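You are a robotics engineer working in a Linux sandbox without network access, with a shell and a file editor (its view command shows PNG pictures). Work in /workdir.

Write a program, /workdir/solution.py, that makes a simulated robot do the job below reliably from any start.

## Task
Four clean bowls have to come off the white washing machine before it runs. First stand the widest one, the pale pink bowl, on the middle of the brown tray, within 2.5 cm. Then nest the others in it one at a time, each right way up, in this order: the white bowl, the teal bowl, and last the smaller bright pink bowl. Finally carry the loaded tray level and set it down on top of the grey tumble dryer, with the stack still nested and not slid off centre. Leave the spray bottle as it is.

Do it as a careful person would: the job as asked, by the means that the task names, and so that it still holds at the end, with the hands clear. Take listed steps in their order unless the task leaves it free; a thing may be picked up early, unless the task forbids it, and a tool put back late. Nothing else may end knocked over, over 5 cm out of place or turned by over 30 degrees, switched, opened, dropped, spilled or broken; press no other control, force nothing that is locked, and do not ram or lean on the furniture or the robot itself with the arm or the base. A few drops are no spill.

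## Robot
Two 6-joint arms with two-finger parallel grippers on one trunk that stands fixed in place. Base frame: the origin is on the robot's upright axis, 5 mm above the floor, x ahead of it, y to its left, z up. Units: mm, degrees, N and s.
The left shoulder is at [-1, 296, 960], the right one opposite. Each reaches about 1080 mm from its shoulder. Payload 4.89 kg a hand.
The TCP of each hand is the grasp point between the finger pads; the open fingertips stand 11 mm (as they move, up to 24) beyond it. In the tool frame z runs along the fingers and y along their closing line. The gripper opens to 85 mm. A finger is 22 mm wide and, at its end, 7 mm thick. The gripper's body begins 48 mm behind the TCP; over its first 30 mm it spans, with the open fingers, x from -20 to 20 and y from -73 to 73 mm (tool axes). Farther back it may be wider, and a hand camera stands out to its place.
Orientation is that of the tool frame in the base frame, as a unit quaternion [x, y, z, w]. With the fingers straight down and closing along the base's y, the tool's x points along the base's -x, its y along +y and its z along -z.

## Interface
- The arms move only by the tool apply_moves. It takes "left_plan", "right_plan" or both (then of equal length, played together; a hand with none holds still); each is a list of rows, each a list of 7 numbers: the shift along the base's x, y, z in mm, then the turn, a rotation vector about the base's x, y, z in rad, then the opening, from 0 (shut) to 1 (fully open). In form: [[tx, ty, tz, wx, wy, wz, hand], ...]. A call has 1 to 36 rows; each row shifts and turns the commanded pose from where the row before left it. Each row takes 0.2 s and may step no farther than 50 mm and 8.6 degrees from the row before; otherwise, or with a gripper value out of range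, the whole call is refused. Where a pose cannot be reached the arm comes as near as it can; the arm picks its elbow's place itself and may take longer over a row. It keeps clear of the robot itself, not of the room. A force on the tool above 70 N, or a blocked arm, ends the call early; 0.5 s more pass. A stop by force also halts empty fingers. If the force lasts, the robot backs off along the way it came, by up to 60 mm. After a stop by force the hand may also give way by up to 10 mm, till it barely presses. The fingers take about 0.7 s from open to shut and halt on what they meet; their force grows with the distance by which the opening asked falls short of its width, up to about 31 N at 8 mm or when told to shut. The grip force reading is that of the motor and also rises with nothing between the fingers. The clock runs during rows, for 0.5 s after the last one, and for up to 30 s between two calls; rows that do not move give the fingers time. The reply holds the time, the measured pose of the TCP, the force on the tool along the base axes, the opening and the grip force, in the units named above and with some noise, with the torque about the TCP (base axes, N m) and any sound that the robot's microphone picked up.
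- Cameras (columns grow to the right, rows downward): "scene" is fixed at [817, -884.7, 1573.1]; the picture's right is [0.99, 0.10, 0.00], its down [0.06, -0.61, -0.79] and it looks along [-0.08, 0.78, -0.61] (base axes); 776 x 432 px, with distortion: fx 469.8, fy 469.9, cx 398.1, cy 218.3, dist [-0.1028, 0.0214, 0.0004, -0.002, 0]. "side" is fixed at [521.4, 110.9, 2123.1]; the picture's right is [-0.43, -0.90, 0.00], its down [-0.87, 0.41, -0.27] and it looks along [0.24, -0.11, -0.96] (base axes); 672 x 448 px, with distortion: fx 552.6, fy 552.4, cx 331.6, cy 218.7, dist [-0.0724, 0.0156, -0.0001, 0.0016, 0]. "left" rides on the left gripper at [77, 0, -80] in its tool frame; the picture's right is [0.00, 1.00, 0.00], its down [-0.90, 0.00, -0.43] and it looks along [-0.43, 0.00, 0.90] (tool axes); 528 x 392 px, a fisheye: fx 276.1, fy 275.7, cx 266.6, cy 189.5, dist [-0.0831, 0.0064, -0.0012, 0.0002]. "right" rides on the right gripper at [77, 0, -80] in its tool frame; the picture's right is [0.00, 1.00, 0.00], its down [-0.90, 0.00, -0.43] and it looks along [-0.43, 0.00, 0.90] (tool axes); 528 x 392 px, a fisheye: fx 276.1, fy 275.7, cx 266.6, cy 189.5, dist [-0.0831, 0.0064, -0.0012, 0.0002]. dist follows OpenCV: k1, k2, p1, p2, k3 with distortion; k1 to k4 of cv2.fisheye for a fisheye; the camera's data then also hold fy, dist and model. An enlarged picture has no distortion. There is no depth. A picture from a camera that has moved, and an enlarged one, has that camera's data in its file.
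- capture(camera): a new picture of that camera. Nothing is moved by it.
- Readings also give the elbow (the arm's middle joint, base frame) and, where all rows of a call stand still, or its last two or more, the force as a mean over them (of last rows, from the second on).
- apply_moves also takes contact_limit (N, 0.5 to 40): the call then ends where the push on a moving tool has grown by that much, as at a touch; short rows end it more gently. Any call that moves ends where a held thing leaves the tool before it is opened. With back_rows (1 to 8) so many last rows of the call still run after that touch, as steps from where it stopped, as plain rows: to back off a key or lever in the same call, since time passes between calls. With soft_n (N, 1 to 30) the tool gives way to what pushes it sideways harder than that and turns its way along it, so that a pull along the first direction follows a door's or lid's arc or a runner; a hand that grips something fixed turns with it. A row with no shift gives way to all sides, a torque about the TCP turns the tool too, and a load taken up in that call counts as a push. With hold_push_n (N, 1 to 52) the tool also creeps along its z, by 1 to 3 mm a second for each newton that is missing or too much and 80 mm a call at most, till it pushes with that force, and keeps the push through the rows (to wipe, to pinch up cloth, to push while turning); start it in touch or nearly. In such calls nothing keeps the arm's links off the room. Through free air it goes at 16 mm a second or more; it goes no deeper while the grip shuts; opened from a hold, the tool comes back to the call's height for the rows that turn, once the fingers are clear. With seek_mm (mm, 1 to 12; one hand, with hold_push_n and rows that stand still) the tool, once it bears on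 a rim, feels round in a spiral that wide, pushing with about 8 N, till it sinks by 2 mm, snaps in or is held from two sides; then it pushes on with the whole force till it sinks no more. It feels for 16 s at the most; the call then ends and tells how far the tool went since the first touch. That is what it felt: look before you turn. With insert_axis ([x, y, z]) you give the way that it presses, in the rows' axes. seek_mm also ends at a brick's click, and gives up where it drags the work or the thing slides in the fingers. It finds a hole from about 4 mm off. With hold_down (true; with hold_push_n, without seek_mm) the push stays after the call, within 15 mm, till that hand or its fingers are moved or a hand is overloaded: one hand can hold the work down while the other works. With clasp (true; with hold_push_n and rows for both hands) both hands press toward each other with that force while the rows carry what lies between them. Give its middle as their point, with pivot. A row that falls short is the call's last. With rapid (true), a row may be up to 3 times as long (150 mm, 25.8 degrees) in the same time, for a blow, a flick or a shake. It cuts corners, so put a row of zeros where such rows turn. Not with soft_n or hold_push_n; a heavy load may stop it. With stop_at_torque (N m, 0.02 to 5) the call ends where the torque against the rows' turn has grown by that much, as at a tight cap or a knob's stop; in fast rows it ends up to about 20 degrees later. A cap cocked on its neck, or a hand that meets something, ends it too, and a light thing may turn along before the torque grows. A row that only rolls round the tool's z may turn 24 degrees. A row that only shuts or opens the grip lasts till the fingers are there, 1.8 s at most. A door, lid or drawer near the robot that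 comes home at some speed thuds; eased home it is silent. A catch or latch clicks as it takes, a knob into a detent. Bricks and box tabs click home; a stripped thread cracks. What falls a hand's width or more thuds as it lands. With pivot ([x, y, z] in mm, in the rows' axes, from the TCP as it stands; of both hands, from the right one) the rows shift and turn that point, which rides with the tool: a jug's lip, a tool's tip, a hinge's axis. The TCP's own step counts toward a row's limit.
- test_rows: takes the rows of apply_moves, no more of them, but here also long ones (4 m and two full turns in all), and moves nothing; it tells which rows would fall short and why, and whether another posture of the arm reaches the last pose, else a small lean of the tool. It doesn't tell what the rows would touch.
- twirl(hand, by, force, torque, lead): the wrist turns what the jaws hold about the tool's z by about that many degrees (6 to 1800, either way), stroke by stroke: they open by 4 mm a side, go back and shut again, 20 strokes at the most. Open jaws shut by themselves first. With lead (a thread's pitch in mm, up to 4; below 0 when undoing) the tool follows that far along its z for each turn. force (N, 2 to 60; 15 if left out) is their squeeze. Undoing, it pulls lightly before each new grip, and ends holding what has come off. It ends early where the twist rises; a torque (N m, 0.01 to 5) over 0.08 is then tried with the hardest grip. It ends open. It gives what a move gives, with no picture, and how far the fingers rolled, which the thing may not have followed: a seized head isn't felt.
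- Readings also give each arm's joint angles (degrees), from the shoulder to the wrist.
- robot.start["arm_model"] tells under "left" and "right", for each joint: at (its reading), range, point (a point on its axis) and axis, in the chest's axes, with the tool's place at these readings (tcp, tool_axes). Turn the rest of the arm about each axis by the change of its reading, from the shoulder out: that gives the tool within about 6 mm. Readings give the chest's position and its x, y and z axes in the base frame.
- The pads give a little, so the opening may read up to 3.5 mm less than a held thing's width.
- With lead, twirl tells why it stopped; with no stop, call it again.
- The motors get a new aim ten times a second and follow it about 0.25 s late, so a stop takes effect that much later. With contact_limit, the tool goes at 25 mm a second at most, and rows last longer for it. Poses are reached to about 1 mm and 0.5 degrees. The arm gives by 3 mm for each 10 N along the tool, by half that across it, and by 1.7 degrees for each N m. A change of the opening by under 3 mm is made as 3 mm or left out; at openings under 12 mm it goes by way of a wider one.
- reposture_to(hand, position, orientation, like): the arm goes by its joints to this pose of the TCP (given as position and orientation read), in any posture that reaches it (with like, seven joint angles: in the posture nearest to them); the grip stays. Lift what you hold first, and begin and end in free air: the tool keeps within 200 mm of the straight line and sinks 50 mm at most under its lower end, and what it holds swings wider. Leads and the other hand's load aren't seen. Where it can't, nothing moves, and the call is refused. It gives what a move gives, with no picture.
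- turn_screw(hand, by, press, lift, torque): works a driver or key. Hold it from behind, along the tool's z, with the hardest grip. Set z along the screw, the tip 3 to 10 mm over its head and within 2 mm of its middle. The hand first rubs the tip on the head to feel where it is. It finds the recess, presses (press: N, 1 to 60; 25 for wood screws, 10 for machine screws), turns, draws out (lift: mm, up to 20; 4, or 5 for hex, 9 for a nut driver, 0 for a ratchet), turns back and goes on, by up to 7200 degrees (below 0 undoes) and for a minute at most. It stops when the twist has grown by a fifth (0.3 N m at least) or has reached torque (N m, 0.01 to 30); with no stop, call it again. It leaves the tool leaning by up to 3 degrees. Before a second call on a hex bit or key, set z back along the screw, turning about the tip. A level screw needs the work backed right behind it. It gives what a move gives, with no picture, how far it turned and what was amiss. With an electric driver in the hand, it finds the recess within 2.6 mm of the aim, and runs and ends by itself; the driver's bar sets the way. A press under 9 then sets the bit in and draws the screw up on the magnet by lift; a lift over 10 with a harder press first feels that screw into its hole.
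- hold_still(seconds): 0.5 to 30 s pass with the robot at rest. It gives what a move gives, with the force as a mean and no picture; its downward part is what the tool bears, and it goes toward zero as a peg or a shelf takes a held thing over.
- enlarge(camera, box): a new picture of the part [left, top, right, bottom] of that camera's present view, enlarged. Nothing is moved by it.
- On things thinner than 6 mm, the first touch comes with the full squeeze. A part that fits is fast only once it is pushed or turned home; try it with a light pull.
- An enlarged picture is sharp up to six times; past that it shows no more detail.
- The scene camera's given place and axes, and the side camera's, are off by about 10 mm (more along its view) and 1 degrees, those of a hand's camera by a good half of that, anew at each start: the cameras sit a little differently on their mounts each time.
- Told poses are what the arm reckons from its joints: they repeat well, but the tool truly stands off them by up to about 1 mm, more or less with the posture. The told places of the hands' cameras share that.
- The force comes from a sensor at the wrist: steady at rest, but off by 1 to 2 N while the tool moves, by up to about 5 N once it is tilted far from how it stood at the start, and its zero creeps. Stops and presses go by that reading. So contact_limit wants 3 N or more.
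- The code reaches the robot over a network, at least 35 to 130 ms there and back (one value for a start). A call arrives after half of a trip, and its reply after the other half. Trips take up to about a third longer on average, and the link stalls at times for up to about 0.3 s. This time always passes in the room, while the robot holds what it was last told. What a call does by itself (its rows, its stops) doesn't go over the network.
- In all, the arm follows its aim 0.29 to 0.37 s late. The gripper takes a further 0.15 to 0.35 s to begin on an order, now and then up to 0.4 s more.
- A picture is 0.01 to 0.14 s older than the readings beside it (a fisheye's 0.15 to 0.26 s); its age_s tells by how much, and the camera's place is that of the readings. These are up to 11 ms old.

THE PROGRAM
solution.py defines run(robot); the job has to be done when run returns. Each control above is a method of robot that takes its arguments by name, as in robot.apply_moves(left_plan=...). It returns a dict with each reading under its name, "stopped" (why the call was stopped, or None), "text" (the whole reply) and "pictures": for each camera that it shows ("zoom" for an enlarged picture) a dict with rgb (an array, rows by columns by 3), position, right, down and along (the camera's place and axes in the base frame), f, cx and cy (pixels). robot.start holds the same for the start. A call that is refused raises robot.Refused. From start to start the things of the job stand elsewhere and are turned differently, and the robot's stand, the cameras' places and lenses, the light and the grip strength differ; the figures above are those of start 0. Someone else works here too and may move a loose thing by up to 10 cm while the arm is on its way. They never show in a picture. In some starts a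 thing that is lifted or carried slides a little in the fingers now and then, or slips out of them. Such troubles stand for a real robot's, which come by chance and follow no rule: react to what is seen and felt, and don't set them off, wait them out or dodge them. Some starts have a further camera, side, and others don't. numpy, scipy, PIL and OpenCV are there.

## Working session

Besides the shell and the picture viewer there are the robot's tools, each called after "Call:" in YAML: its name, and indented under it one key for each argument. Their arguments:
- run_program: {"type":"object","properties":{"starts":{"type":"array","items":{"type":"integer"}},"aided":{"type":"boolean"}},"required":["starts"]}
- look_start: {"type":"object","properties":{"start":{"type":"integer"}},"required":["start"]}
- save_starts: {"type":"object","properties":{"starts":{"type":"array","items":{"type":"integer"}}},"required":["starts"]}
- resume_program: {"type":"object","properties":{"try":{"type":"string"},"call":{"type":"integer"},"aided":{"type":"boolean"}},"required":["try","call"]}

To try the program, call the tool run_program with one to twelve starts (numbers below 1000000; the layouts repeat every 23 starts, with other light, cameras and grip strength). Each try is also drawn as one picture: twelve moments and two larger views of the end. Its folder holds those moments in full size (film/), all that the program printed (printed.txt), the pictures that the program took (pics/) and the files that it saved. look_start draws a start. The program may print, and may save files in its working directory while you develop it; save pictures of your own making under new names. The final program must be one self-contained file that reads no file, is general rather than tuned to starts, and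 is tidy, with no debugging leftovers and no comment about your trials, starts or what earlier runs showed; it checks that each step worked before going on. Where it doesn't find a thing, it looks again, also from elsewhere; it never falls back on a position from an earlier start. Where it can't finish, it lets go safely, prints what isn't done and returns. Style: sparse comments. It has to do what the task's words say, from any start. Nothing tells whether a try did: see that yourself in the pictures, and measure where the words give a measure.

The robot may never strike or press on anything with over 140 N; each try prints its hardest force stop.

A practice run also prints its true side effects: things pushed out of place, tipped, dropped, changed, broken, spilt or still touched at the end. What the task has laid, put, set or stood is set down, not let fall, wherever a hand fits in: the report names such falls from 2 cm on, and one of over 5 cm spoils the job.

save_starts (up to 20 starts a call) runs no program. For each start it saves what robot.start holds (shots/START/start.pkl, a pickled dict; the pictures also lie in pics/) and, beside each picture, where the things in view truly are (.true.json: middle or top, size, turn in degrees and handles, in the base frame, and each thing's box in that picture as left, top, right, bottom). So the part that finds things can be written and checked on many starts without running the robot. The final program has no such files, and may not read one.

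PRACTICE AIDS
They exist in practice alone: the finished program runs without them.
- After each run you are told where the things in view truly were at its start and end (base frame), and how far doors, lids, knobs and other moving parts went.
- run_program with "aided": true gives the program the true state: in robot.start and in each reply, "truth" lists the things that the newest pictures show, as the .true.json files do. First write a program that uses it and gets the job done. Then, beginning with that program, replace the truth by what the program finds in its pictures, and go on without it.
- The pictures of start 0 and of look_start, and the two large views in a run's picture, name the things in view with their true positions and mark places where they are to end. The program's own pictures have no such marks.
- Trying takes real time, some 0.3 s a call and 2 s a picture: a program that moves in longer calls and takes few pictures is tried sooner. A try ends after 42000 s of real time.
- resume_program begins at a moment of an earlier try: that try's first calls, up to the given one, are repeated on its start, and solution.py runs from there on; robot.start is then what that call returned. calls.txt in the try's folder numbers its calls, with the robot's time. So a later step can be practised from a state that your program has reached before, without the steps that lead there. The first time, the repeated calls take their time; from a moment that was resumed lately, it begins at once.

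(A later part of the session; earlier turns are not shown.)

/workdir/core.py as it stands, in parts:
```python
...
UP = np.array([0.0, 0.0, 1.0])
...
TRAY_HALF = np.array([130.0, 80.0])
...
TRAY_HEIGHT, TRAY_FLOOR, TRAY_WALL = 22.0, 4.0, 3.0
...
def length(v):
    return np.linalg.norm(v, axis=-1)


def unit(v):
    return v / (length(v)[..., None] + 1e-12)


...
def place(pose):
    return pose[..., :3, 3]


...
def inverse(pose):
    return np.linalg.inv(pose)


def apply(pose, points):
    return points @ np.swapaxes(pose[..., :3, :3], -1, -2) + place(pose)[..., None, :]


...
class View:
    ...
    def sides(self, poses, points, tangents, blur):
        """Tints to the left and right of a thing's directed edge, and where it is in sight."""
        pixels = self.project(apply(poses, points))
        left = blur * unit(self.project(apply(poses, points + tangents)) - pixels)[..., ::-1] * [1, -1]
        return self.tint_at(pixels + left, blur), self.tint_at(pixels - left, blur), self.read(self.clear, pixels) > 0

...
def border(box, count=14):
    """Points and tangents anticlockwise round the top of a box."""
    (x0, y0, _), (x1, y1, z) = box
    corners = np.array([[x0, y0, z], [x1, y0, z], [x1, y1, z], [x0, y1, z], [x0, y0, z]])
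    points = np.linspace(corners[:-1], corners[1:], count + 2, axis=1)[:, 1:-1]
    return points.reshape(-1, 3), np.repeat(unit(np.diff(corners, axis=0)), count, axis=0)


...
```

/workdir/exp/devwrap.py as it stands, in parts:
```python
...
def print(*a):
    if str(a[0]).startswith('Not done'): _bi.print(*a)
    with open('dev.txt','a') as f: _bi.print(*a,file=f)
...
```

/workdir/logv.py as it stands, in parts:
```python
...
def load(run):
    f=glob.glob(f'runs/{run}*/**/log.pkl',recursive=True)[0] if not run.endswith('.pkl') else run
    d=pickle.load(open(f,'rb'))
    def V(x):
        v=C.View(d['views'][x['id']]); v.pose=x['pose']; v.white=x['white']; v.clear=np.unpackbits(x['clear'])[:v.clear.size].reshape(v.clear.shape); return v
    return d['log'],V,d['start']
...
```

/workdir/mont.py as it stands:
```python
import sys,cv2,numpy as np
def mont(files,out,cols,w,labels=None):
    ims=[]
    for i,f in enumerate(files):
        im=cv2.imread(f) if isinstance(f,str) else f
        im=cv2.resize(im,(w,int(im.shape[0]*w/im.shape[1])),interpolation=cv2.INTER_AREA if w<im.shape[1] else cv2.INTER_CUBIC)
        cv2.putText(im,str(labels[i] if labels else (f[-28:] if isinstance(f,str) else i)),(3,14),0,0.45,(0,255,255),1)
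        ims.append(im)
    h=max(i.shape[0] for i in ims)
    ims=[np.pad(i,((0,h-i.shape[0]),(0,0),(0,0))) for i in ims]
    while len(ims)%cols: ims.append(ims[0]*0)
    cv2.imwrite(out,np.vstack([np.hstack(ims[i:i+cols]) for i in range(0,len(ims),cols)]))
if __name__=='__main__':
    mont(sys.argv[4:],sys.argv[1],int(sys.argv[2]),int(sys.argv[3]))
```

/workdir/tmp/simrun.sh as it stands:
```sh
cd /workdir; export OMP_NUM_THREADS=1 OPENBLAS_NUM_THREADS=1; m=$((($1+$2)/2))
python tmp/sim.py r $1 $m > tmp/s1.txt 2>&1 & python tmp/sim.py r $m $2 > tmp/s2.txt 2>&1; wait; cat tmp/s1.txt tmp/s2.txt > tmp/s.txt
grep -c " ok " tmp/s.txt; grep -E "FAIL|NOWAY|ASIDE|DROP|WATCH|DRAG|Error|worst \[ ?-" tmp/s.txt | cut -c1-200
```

```bash
cd /workdir
grep -E "FAILED|STOP|SHORT|TEXT| NO$|NO WAY|JUMP|lowered False" runs/016_start*/dev.txt | cut -c10-170 | sed 's/.dev.txt//' | head -60
```

```text
start15:[67] lowered False [-0.3  0.2 63.1] [-0.7, 0.1, -0.6] [(2, 1, 21, 0), (-3, 5, 87, 8), (-242, -163, 14, 0), (-171, -287, 14, 0)]
start15:[72] lowered False [ 0.1 -0.1 63.3] [-1.3, -0.1, -1.1] [(2, 0, 21, 0), (-1, 4, 89, 1), (-242, -163, 14, 0), (-171, -287, 14, 0)]
start15:[77] lowered False [-0.   0.3 63.9] [-0.8, 0.1, -1.2] [(2, 1, 21, 0), (0, 7, 92, 2), (-242, -162, 14, 0), (-171, -286, 14, 0)]
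start15:[82] lowered False [-0.1 -0.1 63.7] [-0.4, 0.2, -1.2] [(2, 1, 21, 0), (0, 6, 92, 1), (-242, -162, 14, 0), (-171, -286, 14, 0)]
start15:[87] lowered False [-0.4  0.  63.1] [-0.5, -0.4, -0.8] [(2, 0, 21, 0), (0, 6, 91, 1), (-242, -162, 14, 0), (-171, -286, 14, 0)]
start15:[92] lowered False [ 0.5 -0.3 63.3] [-0.4, -0.1, -1.0] [(3, 1, 21, 0), (1, 6, 91, 1), (-242, -161, 14, 0), (-171, -285, 14, 0)]
start15:[97] lowered False [ 0.2 -0.3 63. ] [-0.6, 0.3, -0.6] [(3, 1, 21, 0), (0, 7, 91, 1), (-242, -161, 14, 0), (-171, -285, 14, 0)]
start15:[102] lowered False [-0.3 -0.3 63.2] [-0.2, 0.5, -1.0] [(2, 1, 21, 0), (0, 7, 92, 2), (-242, -161, 14, 0), (-171, -285, 14, 0)]
start21:[67] lowered False [ 0.1  0.2 63.7] [0.5, -1.0, -1.2] [(1, 1, 21, 0), (-4, -2, 89, 1), (-51, -269, 15, 0), (84, -299, 15, 0)]
start21:[72] lowered False [-0.5 -0.1 63.7] [0.2, -0.3, -1.0] [(0, 1, 21, 0), (-6, -2, 90, 1), (-52, -269, 15, 0), (83, -299, 15, 0)]
start21:[77] lowered False [-0.3  0.  63.9] [0.1, -1.4, -1.0] [(0, 0, 21, 0), (-6, -3, 91, 1), (-52, -269, 15, 0), (83, -299, 15, 0)]
start21:[82] lowered False [-0.1  0.  63.6] [0.4, -1.0, -0.5] [(-1, 0, 21, 0), (-6, -2, 91, 1), (-52, -269, 15, 0), (83, -299, 15, 0)]
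start21:[88] lowered False [ 0.1 -0.4 63. ] [0.0, -0.6, -0.8] [(-1, 1, 21, 0), (-6, -3, 90, 1), (-52, -269, 15, 0), (83, -299, 15, 0)]
start21:[93] lowered False [ 0.3  0.2 63.3] [0.2, -1.3, -1.6] [(-1, 1, 21, 0), (-6, -3, 90, 1), (-52, -269, 15, 0), (83, -299, 15, 0)]
start21:[98] lowered False [ 0.2  0.2 63.7] [0.3, -1.4, -0.8] [(-1, 0, 21, 0), (-6, -2, 90, 1), (-52, -269, 15, 0), (83, -299, 15, 0)]
start21:[103] lowered False [-0.5  0.3 63.8] [0.6, -1.3, -1.1] [(-1, -1, 21, 0), (-7, -3, 91, 1), (-52, -270, 15, 0), (83, -300, 15, 0)]
start21:[144] JUMP 3 [-69.  15.   0.] yaw -9.0 hands [523, 106, 523, 83]
start21:[150] seek bright pink bowl [ 862 -241  901] err [ 76.8 -18.4   0.8] tilt 0/0.3 q 0.01 0.00 0.03 0.18 seen 0.75 NO
start22:[159] STOP stopped in row 7 (right hand): the held thing left the tool; the commanded pose is now the measured one
start3:[105] pick tray [794 -69 848] err [ 8.5 -0.1 -5.3] yaw -1.5 q 0.40 0.61 0.81 seen 1.12 NO
start3:[111] put tray [795 -68 848] err [ 9.2  0.6 -5.3] yaw -1.4 q 0.42 0.62 0.81 seen 1.17 NO
start3:[111] put tray [795 -68 848] err [ 9.3  0.7 -5.3] yaw -1.5 q 0.42 0.62 0.81 seen 1.17 NO
start4:[111] STOP stopped in row 7 (right hand): the held thing left the tool; the commanded pose is now the measured one
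```

```bash
cd /workdir && awk -F'[][]' '$2>=46 && $2<=74' runs/016_start15/dev.txt | cut -c1-150; awk -F'[][]' '$2>=102 && $2<=112' runs/016_start15/dev.txt | cut -c1-150; sed -n 65,68p runs/016_start15/calls.txt | cut -c1-250; echo; tail -n 9 runs/016_start18/dev.txt | cut -c1-150; tail -n 9 runs/016_start19/dev.txt | cut -c1-150
```

```text
[46] == approach white bowl right lean 18 sway -0
[48] pick tray [ 446 -620  853] err [-0.7 -1.7 -1.7] yaw -0.2 q 0.78 0.77 0.75 seen 0.71 ok
[48] pick white bowl [  449 -1027   903] err [ 3.6 -3.9 -3. ] tilt 0/0.9 q 0.38 0.55 0.38 0.89 seen 0.88 ok
[51] grip 0 [(6.5, [0.3, -0.6, 1.0])] 
[54] put/see_held white bowl [  450 -1026   941] err [ 0.6  0.4 -1. ] tilt 1/2.6 q 0.64 0.60 0.64 0.90 seen 0.64 ok
[54] put tray [ 446 -620  853] err [-0.9 -1.9 -1.7] yaw -0.3 q 0.78 0.77 0.75 seen 0.71 ok
[58] put/see_held white bowl [ 448 -763  937] err [-0.3  0.3 -2.4] tilt 1/2.4 q 0.38 0.36 0.39 0.85 seen 0.66 ok
[58] put tray [ 447 -618  853] err [-0.2 -0.5 -1.7] yaw -0.3 q 0.77 0.71 0.61 seen 1.04 ok
[64] put/see_held white bowl [ 445 -615  984] err [ 2.2 -0.6  1.1] tilt 2/9.9 q 0.43 0.36 0.53 0.91 seen 0.66 ok
[64] put tray [ 447 -618  853] err [-0.2 -0.5 -1.7] yaw 0.1 q 0.75 0.78 0.62 seen 1.50 ok
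[67] lowered False [-0.3  0.2 63.1] [-0.7, 0.1, -0.6] [(2, 1, 21, 0), (-3, 5, 87, 8), (-242, -163, 14, 0), (-171, -287, 14, 0)]
[69] put/see_held white bowl [ 449 -617  978] err [ 1.1 -0.5 -0.6] tilt 8/6.6 q 0.61 0.69 0.70 0.77 seen 0.66 ok
[69] put tray [ 447 -620  853] err [-1.4  0.3 -1.7] yaw 0.0 q 0.74 0.77 0.70 seen 1.46 ok
[72] lowered False [ 0.1 -0.1 63.3] [-1.3, -0.1, -1.1] [(2, 0, 21, 0), (-1, 4, 89, 1), (-242, -163, 14, 0), (-171, -287, 14, 0)]
[74] put/see_held white bowl [ 448 -617  978] err [-0.6 -1.  -2.2] tilt 1/3.0 q 0.51 0.61 0.55 0.84 seen 0.66 ok
[74] put tray [ 447 -621  853] err [-0.9 -0.7 -1.7] yaw 0.2 q 0.75 0.78 0.64 seen 1.46 ok
[102] lowered False [-0.3 -0.3 63.2] [-0.2, 0.5, -1.0] [(2, 1, 21, 0), (0, 7, 92, 2), (-242, -161, 14, 0), (-171, -285, 14, 0)]
[105] grip 13.0 [(12.7, [-1.1, -0.8, 2.3])] [(0, 5, 22, 1), (-1, 12, 28, 4), (-243, -159, 14, 0), (-172, -283, 14, 0)]
[108] seek tray [ 448 -625  853] err [-0.6 -1.1 -1.7] yaw 0.2 q 0.74 0.77 0.57 seen 1.38 ok
[108] seek white bowl [ 448 -609  918] err [-0.4  1.2  0.8] tilt 0/0.9 q 0.82 0.90 0.76 0.79 seen 0.86 ok
[111] == approach teal bowl right lean 18 sway -0
65 117.2 s apply_moves
66 121.2 s apply_moves
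67 123.9 s apply_moves
68 124.0 s capture

[42] seek tray [676 208 847] err [ 2.   1.6 -3.2] yaw -0.2 q 0.73 0.63 0.48 seen 1.38 ok
[43] seek pale pink bowl [680 214 910] err [ 1.9  5.2 -1.3] tilt 0/1.0 q 0.49 0.75 0.68 0.82 seen 1.00 ok
[45] == approach white bowl right lean 26 sway -0
[47] pick tray [677 203 847] err [ 2.7 -3.2 -3.2] yaw -0.0 q 0.85 0.73 0.59 seen 0.83 ok
[47] pick white bowl [1005   12  899] err [ 1.7  1.5 -2.3] tilt 0/1.2 q 0.52 0.52 0.67 0.86 seen 0.84 ok
[50] grip 0 [(6.4, [-0.9, -0.7, 0.4])] 
[53] put/see_held white bowl [1003   12  940] err [ 2.   1.6 -1.8] tilt 10/10.7 q 0.57 0.68 0.80 0.91 seen 0.64 ok
[53] put tray [677 203 847] err [ 2.6 -3.3 -3.2] yaw -0.3 q 0.79 0.72 0.75 seen 0.83 ok
[53] END [(4, 3, 22, 0), (331, -193, 56, 10), (16, -305, 15, 0), (181, -309, 15, 0)]
[46] == approach white bowl left lean 18 sway -0
[48] pick tray [510 525 853] err [ 0.7  3.2 -3.4] yaw -0.6 q 0.73 0.63 0.62 seen 0.62 ok
[48] pick white bowl [784 591 906] err [ 1.   0.9 -1.1] tilt 0/0.9 q 0.45 0.45 0.39 0.77 seen 0.86 ok
[51] grip 0 [(6.4, [-0.2, 0.0, 0.2])] 
[54] put/see_held white bowl [783 591 938] err [-0.8  0.6  1.9] tilt 2/1.3 q 0.48 0.46 0.42 0.81 seen 0.64 ok
[54] put tray [508 527 853] err [-0.6  4.8 -3.4] yaw -0.3 q 0.75 0.75 0.69 seen 0.54 ok
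[58] put/see_held white bowl [651 564 938] err [-1.2  0.7  1.2] tilt 0/0.5 q 0.38 0.35 0.45 0.82 seen 0.64 ok
[58] put tray [510 523 853] err [ 0.9  0.5 -3.4] yaw -0.2 q 0.77 0.56 0.51 seen 0.96 ok
[58] END [(-1, 4, 22, 0), (143, 41, 44, 0), (159, -189, 15, 0), (346, -132, 15, 0)]
```

```bash
cd /workdir && cat > tmp/e1.py <<'E'
import sys,glob,pickle,numpy as np; sys.path.insert(0,'.')
import core as C
np.set_printoptions(precision=1,suppress=True,linewidth=170)
rows=[]
for f in sorted(glob.glob('runs/01[456]*/log.pkl')):
    if '015_start3' in f or '015_start13' in f: continue
    d=pickle.load(open(f,'rb'))
    for e in d['log']:
        if e['ok'] and e['tag']!='gone?':
            rows.append(dict(run=f.split('/')[1],what=e['what'],tag=e['tag'],n=e['n'],err=e['err'],pose=e['pose'],cams=[v['pose'] for v in e['views']],f=[d['views'][v['id']]['f'] for v in e['views']],values=e['values']))
pickle.dump(rows,open('tmp/rows.pkl','wb'))
E
python tmp/e1.py; cat > tmp/e2.py <<'E'
import sys,glob,pickle,numpy as np; sys.path.insert(0,'.')
import core as C
np.set_printoptions(precision=1,suppress=True,linewidth=170)
rows=pickle.load(open('tmp/rows.pkl','rb'))
for b in C.BOWLS:
    for tag in ('survey','pick','put/see_held','seek'):
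        R=[r for r in rows if r['what']==b.name and r['tag']==tag]; E=[]
        for r in R:
            s=C.place(r['pose']-r['cams'][0]); u=C.unit(s); l=C.unit(np.cross(u,C.UP)); up=np.cross(l,u); E.append([r['err']@u,r['err']@l,r['err']@up,C.length(s),C.length(r['err'][:2])])
        E=np.array(E); print(b.name[:6],tag,len(E),'along/lat/up/dist/xy mean',E.mean(0),'sd',E.std(0),'max xy %.1f'%E[:,4].max())
for run in sorted({r['run'] for r in rows}):
    print(run,np.array([r['err'][2] for r in rows if r['run']==run and r['tag']=='survey']))
E
python tmp/e2.py
```

```text
pale p survey 15 along/lat/up/dist/xy mean [ -0.3   0.4  -0.8 490.9   1.8] sd [ 1.6  1.   1.5 50.6  1.2] max xy 4.3
pale p pick 17 along/lat/up/dist/xy mean [  1.9   0.5  -0.5 224.2   2. ] sd [ 1.5  1.1  1.1 80.9  0.7] max xy 3.1
pale p put/see_held 46 along/lat/up/dist/xy mean [  1.1   0.3  -1.2 164.6   1.5] sd [ 1.1  1.3  1.3 48.1  0.8] max xy 4.1
pale p seek 16 along/lat/up/dist/xy mean [  1.1  -0.2  -0.8 306.    2.6] sd [ 3.1  1.   0.9 41.4  2.2] max xy 7.5
white  survey 15 along/lat/up/dist/xy mean [  2.5  -0.4  -0.1 515.7   2.3] sd [ 1.4  0.6  1.3 44.3  1.2] max xy 5.6
white  pick 15 along/lat/up/dist/xy mean [  2.6   0.4   0.1 178.3   2.2] sd [1.9 0.6 0.6 6.6 1.3] max xy 5.3
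white  put/see_held 58 along/lat/up/dist/xy mean [  1.3   0.4  -0.2 140.3   1.4] sd [1.2 0.8 0.8 5.5 0.8] max xy 3.5
white  seek 13 along/lat/up/dist/xy mean [  1.2   0.2  -0.  259.    1.3] sd [ 1.   0.8  0.8 57.6  0.8] max xy 3.0
teal b survey 15 along/lat/up/dist/xy mean [  1.7   0.1  -0.2 412.1   1.7] sd [ 0.7  1.2  0.8 65.8  0.8] max xy 3.2
teal b pick 13 along/lat/up/dist/xy mean [  2.    0.4  -0.3 178.4   1.4] sd [0.6 0.6 0.4 6.8 0.5] max xy 2.3
teal b put/see_held 39 along/lat/up/dist/xy mean [  1.7   0.4  -0.4 144.5   1.4] sd [ 0.7  0.7  0.4 17.4  0.6] max xy 3.0
teal b seek 13 along/lat/up/dist/xy mean [  2.2   0.5  -0.6 229.3   1.6] sd [ 1.2  0.6  0.9 58.8  0.6] max xy 2.8
bright survey 15 along/lat/up/dist/xy mean [  0.3  -0.4  -0.1 385.6   1.2] sd [ 0.8  0.8  1.  20.4  0.4] max xy 1.9
bright pick 17 along/lat/up/dist/xy mean [ -0.5   0.   -0.4 200.8   2. ] sd [ 5.   1.5  0.8 50.7  2.9] max xy 13.2
bright put/see_held 40 along/lat/up/dist/xy mean [  1.4   0.1  -0.4 141.4   1.2] sd [0.8 0.8 0.7 5.9 0.7] max xy 2.8
bright seek 29 along/lat/up/dist/xy mean [ -0.5  -0.1  -0.6 248.3   2.4] sd [ 8.6  2.3  1.4 66.5  6.8] max xy 38.5
014_start0 [-3.2 -1.1 -0.4  0.8 -2.3]
015_start1 [-4.  -1.1  1.1 -1.4  0.6]
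015_start2 [-3.3 -0.8 -0.8 -0.7 -2. ]
015_start5 [-4.3 -2.  -1.3 -0.9 -2.4]
015_start6 [-4.  -1.5 -1.1 -0.5 -0.8]
016_start13 [-3.5 -1.2 -0.1 -0.3 -2.7]
016_start15 [-1.7 -2.3 -0.4  1.5 -0.4]
016_start18 [-3.2 -1.   0.4  1.1 -1.7]
016_start19 [-3.4 -0.8 -0.9 -1.6 -1.3]
016_start21 [-1.7 -0.3  1.1  2.4 -0.4]
016_start22 [-2.3 -2.2 -0.9 -3.1 -2. ]
016_start3 [-5.3 -2.1 -0.1 -0.8 -1.4]
016_start4 [-4.7 -1.9 -1.5 -1.  -4.1]
016_start6 [-4.2 -1.4 -0.7  0.2 -0.7]
016_start7 [-2.3 -0.5  0.9 -0.2  0.1]
```

```bash
cd /workdir && python - <<'E'
import pickle,numpy as np
np.set_printoptions(precision=2,suppress=True,linewidth=170)
for r in pickle.load(open('tmp/rows.pkl','rb')):
    if np.linalg.norm(r['err'][:2])>5.5: print(r['run'],r['n'],r['tag'],r['what'],r['err'],r['values'])
E
awk -F'[][]' '$2>=150 && $2<=180' runs/016_start22/dev.txt | cut -c1-150;  awk -F'[][]' '$2>=138 && $2<=153' runs/016_start21/dev.txt | cut -c1-150; awk -F'[][]' '$2>=108 && $2<=120' runs/016_start4/dev.txt | cut -c1-150
```

```text
015_start1 49 pick tray [ 0.61 -5.73 -4.05] [0.82 0.62 0.62]
015_start1 55 put tray [ 0.7  -6.5  -4.05] [0.82 0.63 0.69]
015_start1 77 pick tray [-0.37 -5.7  -4.05] [0.81 0.77 0.74]
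015_start1 83 put tray [-0.44 -5.97 -4.05] [0.82 0.78 0.72]
015_start1 111 put tray [-0.13 -5.57 -4.05] [0.83 0.78 0.74]
015_start2 15 survey white bowl [ 5.   -2.44 -2.04] [0.67 0.64 0.53 0.97]
015_start2 58 put tray [ 1.77 -5.62 -3.3 ] [0.57 0.76 0.73]
015_start2 76 pick tray [ 2.4  -7.83 -3.3 ] [0.76 0.62 0.69]
015_start2 82 put tray [ 2.43 -8.12 -3.3 ] [0.76 0.59 0.67]
015_start2 104 pick tray [ 2.8  -8.57 -3.3 ] [0.67 0.64 0.7 ]
015_start2 110 put tray [ 2.29 -8.24 -3.3 ] [0.72 0.65 0.67]
015_start2 114 put tray [ 2.31 -8.76 -3.3 ] [0.6  0.7  0.55]
015_start6 106 put tray [ 5.83 -2.78 -4.03] [0.46 0.63 0.62]
015_start6 111 put tray [ 5.92 -3.95 -4.03] [0.58 0.59 0.49]
016_start15 20 pick tray [ 1.71 -6.41 -1.71] [0.47 0.7  0.77]
016_start18 43 seek pale pink bowl [ 1.89  5.21 -1.29] [0.49 0.75 0.68 0.82]
016_start19 21 pick tray [ 3.75  4.94 -3.41] [0.61 0.71 0.76]
016_start19 44 seek pale pink bowl [-1.15  6.86 -2.41] [0.5  0.73 0.61 0.79]
016_start21 120 put tray [ 5.55 -5.42 -1.7 ] [0.72 0.7  0.75]
016_start21 124 put tray [ 4.66 -6.01 -1.7 ] [0.63 0.68 0.74]
016_start22 43 seek pale pink bowl [ 3.46  6.63 -2.58] [0.55 0.74 0.61 0.81]
016_start3 25 put tray [ 4.44  3.5  -5.28] [0.64 0.82 0.79]
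016_start3 105 pick tray [ 0.47 -6.15 -5.28] [0.5  0.62 0.74]
016_start3 115 put tray [ 5.53 -3.46 -5.28] [0.45 0.65 0.62]
016_start4 115 seek bright pink bowl [-25.17  29.1   28.34] [0.33 0.47 0.4  0.71]
016_start4 119 pick bright pink bowl [-13.19   0.84  16.02] [0.51 0.65 0.53 0.84]
016_start6 48 pick tray [ 5.22  1.89 -4.22] [0.71 0.71 0.67]
016_start6 54 put tray [ 5.28  2.15 -4.22] [0.76 0.71 0.75]
016_start6 98 seek tray [ 3.38 -5.92 -4.22] [0.51 0.57 0.68]
[154] take_tray tray [743 116 849] err [ 0.2  1.6 -2.3] yaw -1.3 q 0.66 0.48 0.49 seen 1.00 ok
[157] grip 0 [(3.3, [1.1, 0.8, 0.6]), (4.8, [-1.3, -1.3, 5.4])] 
[158] two hands None [(3.3, [0.9, 2.1, -1.7]), (4.8, [-2.7, -2.6, -5.2])] [[873.0, 899.0], 1]
[159] STOP stopped in row 7 (right hand): the held thing left the tool; the commanded pose is now the measured one
[159] two hands stopped in row 7 (right hand): the held thing left the tool; the commanded pose is now the measured one [(4.0, [-0.6, 0.1, -4.7]), (0.
[161] grip 18.0 [(18.0, [-0.2, -0.5, 0.8]), (18.0, [-0.6, -0.5, 1.0])] [(-6, 0, 21, 0), (-2, -2, 26, 0), (-2, -2, 45, 0), (-1, -3, 64, 2)]
[167] seek tray [734 206 849] err [-0.  -0.8 -2.3] yaw -0.2 q 0.74 0.79 0.73 seen 1.75 ok
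[169] seek tray [734 206 849] err [ 0.1 -0.7 -2.3] yaw -0.2 q 0.74 0.78 0.72 seen 1.75 ok
[170] seek bright pink bowl [733 205 949] err [ 0.3 -0.6 -2.4] tilt 2/2.8 q 0.87 0.88 0.78 0.96 seen 1.00 ok
[170] == carry plan ([(array([128.,  -6.,  31.]), 'lean 0 sway 15'), (array([-131.,   12.,   30.]), 'lean 8 sway -30')], 'margin 50')
[176] take_tray tray [734 207 849] err [ 0.5 -0.1 -2.3] yaw -0.7 q 0.68 0.53 0.67 seen 1.00 ok
[179] grip 0 [(2.9, [0.2, -2.3, 0.8]), (4.8, [-1.5, 1.9, 4.3])] 
[180] two hands None [(3.3, [0.7, -2.3, -1.3]), (4.8, [-2.3, 2.0, -5.2])] [[875.0, 898.0], 0]
[138] seek teal bowl [768  45 928] err [ 0.7 -2.3  0.6] tilt 3/2.9 q 0.85 0.88 0.85 0.77 seen 1.00 ok
[141] == approach bright pink bowl right lean 18 sway -0
[143] pick tray [780  44 847] err [-0.7 -4.7 -1.7] yaw 0.4 q 0.62 0.77 0.83 seen 0.96 ok
[143] pick bright pink bowl [ 864 -251  900] err [ 0.1 -0.5  0.1] tilt 0/0.4 q 0.81 0.75 0.87 0.76 seen 0.88 ok
[144] JUMP 3 [-69.  15.   0.] yaw -9.0 hands [523, 106, 523, 83]
[146] grip 0 [(0.0, [1.7, 0.4, 2.0])] 
[147] grip 13.0 [(12.7, [0.6, -0.7, 1.9])] [(-6, -1, 21, 0), (-14, -2, 26, 0), (-15, -1, 42, 3), (9, -274, 19, 14)]
[150] seek tray [781  44 847] err [ 0.  -4.7 -1.7] yaw 0.5 q 0.63 0.78 0.84 seen 0.96 ok
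[150] seek bright pink bowl [ 862 -241  901] err [ 76.8 -18.4   0.8] tilt 0/0.3 q 0.01 0.00 0.03 0.18 seen 0.75 NO
[150] seek bright pink bowl [ 787 -224  900] err [ 1.1 -0.8 -0.6] tilt 0/1.5 q 0.83 0.87 0.84 0.82 seen 0.95 ok
[152] == approach bright pink bowl right lean 18 sway -0
[109] put/see_held bright pink bowl [ 857 -316  930] err [-0.2 -0.5 -0.7] tilt 1/1.5 q 0.83 0.68 0.86 0.73 seen 0.66 ok
[109] put tray [748  30 844] err [-0.  -4.4 -4.7] yaw 1.1 q 0.78 0.62 0.74 seen 0.83 ok
[111] STOP stopped in row 7 (right hand): the held thing left the tool; the commanded pose is now the measured one
[112] grip 13.0 [(12.8, [-0.8, -1.0, -0.8])] [(-7, -1, 21, 0), (-5, -2, 26, 0), (-5, -2, 40, 0), (95, -307, 15, 0)]
[115] seek tray [748  29 844] err [-0.4 -4.6 -4.7] yaw 0.8 q 0.77 0.52 0.79 seen 1.00 ok
[115] seek bright pink bowl [ 821 -243  928] err [-25.2  29.1  28.3] tilt 0/8.3 q 0.33 0.47 0.40 0.71 seen 1.00 ok
[117] == approach bright pink bowl right lean 18 sway -0
[119] pick tray [747  34 844] err [-0.9 -0.4 -4.7] yaw 0.4 q 0.83 0.70 0.76 seen 0.79 ok
[119] pick bright pink bowl [ 834 -271  916] err [-13.2   0.8  16. ] tilt 0/9.7 q 0.51 0.65 0.53 0.84 seen 0.77 ok
```

```bash
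cd /workdir && python logv.py 015_start2 3 520 'n in (104,11) and what=="tray"'
```

```text
(no output)
```

View /workdir/tmp/v.png

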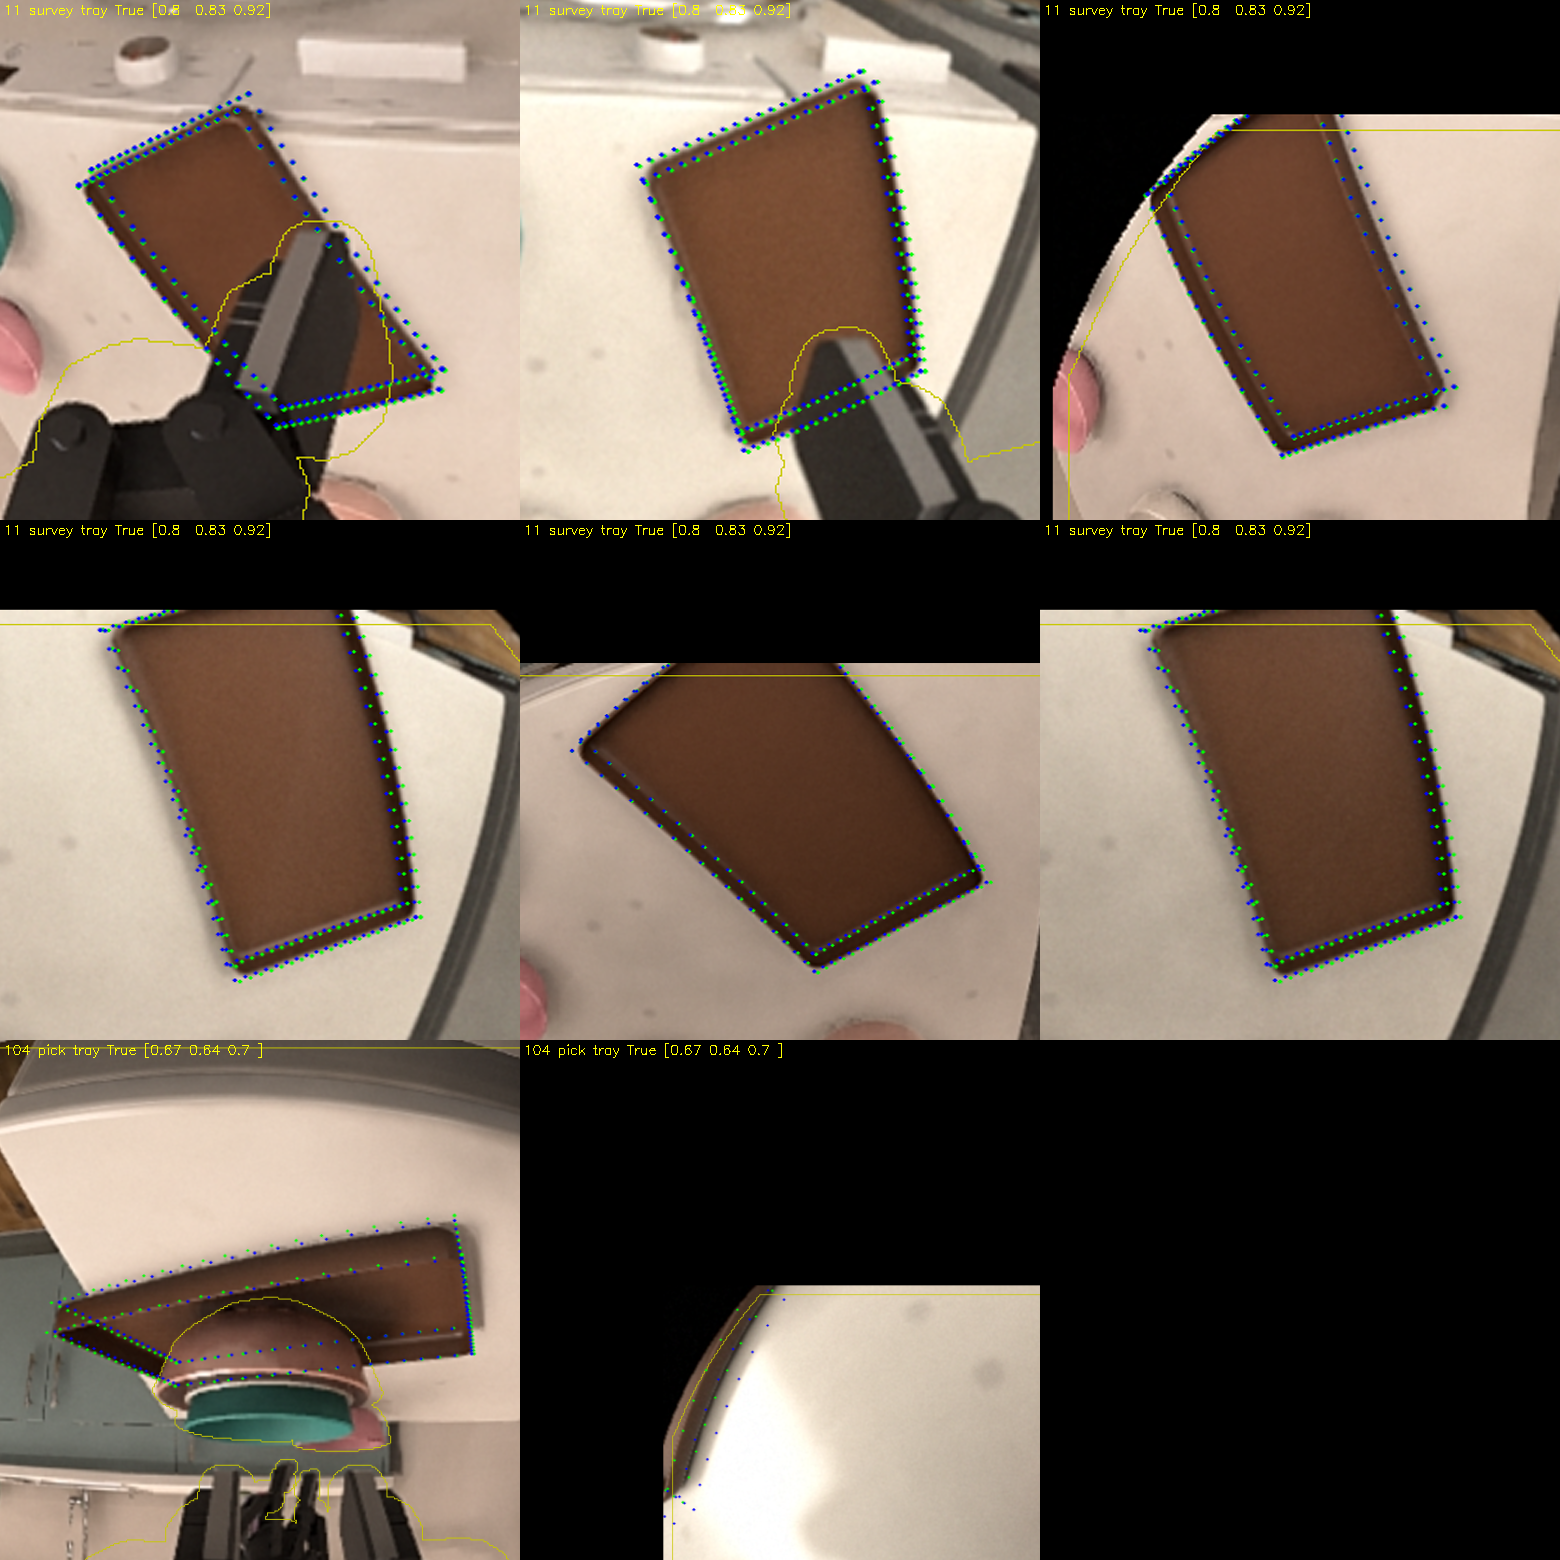

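```bash
cd /workdir && cat > tmp/e3.py <<'E'
import sys,glob,pickle,numpy as np; sys.path.insert(0,'.')
from core import *
import logv
np.set_printoptions(precision=2,suppress=True,linewidth=170)
# measure the edge offset per sample point at the true pose, regress on (outward, up) model offsets
A={0:[],1:[]}
for f in sorted(glob.glob('runs/01[456]*/log.pkl')):
    if '015_start3' in f or '015_start13' in f: continue
    log,V,_=logv.load(f); done=set()
    for e in log:
        if e['what']!='tray': continue
        for k in e['views']:
            key=tuple(np.round(place(k['pose'])/5)); 
            if key in done: continue
            done.add(key); v=V(k); P=e['true'][None]
            points,tangents=border(np.array([[*-TRAY_HALF,0],[*TRAY_HALF,TRAY_HEIGHT-0.8]]),12); out=np.cross(tangents,UP)
            foot=(points-2.2*out)*[1,1,0.1]; sight=apply(inverse(P),place(v.pose)[None])[0]-points
            isf=(sight*out).sum(-1)>0.1*sight[:,2]; o=np.where(isf[:,None],foot,points)
            so,sz=(sight*out).sum(-1),sight[:,2]; nrm=unit(out*sz[:,None]-UP*so[:,None])
            ds=np.arange(-6,6.01,0.25); S=[]
            for d in ds:
                i,b,seen=v.sides(P,o+d*nrm,tangents,1.0); S.append(((i-b)@[1.,-1,-.5])[0]*seen[0])
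            S=np.array(S); 
            for j in np.flatnonzero((S.max(0)>0.25)&(S!=0).all(0)):
                A[int(isf[j])].append([ds[S[:,j].argmax()],nrm[j]@out[j],nrm[j,2],length(sight[j])/276])
for k,a in A.items():
    a=np.array(a); a=a[abs(a[:,0])<5.5]; x=np.linalg.lstsq(a[:,1:],a[:,0],rcond=None)[0]; print('foot' if k else 'top',len(a),'out, up, per px',x,'res',np.std(a[:,0]-a[:,1:]@x))
    ang=np.degrees(np.arctan2(a[:,2],a[:,1]))
    for lo in range(-90,90,10):
        m=(ang>=lo)&(ang<lo+10)
        if m.sum()>20: print('  ',lo,m.sum(),np.median(a[m,0]),'%.2f'%a[m,3].mean())
E
python tmp/e3.py
```

```text
top 7356 out, up, per px [-0.64 -0.63 -0.61] res 1.2216841134433594
   -10 679 -0.75 1.04
   0 876 -1.25 1.00
   10 1076 -1.75 1.06
   20 906 -1.75 1.17
   30 1290 -1.75 1.27
   40 1272 -1.75 1.44
   50 695 -2.0 1.56
   60 417 -1.5 1.48
   70 143 -1.5 1.50
foot 4305 out, up, per px [-1.46 -0.57  0.42] res 1.5234989304517113
   -70 68 -0.75 1.11
   -60 388 -0.25 0.92
   -50 497 0.0 1.14
   -40 721 0.0 1.20
   -30 853 -0.25 1.25
   -20 1092 -0.75 1.04
   -10 686 -0.5 0.89
```

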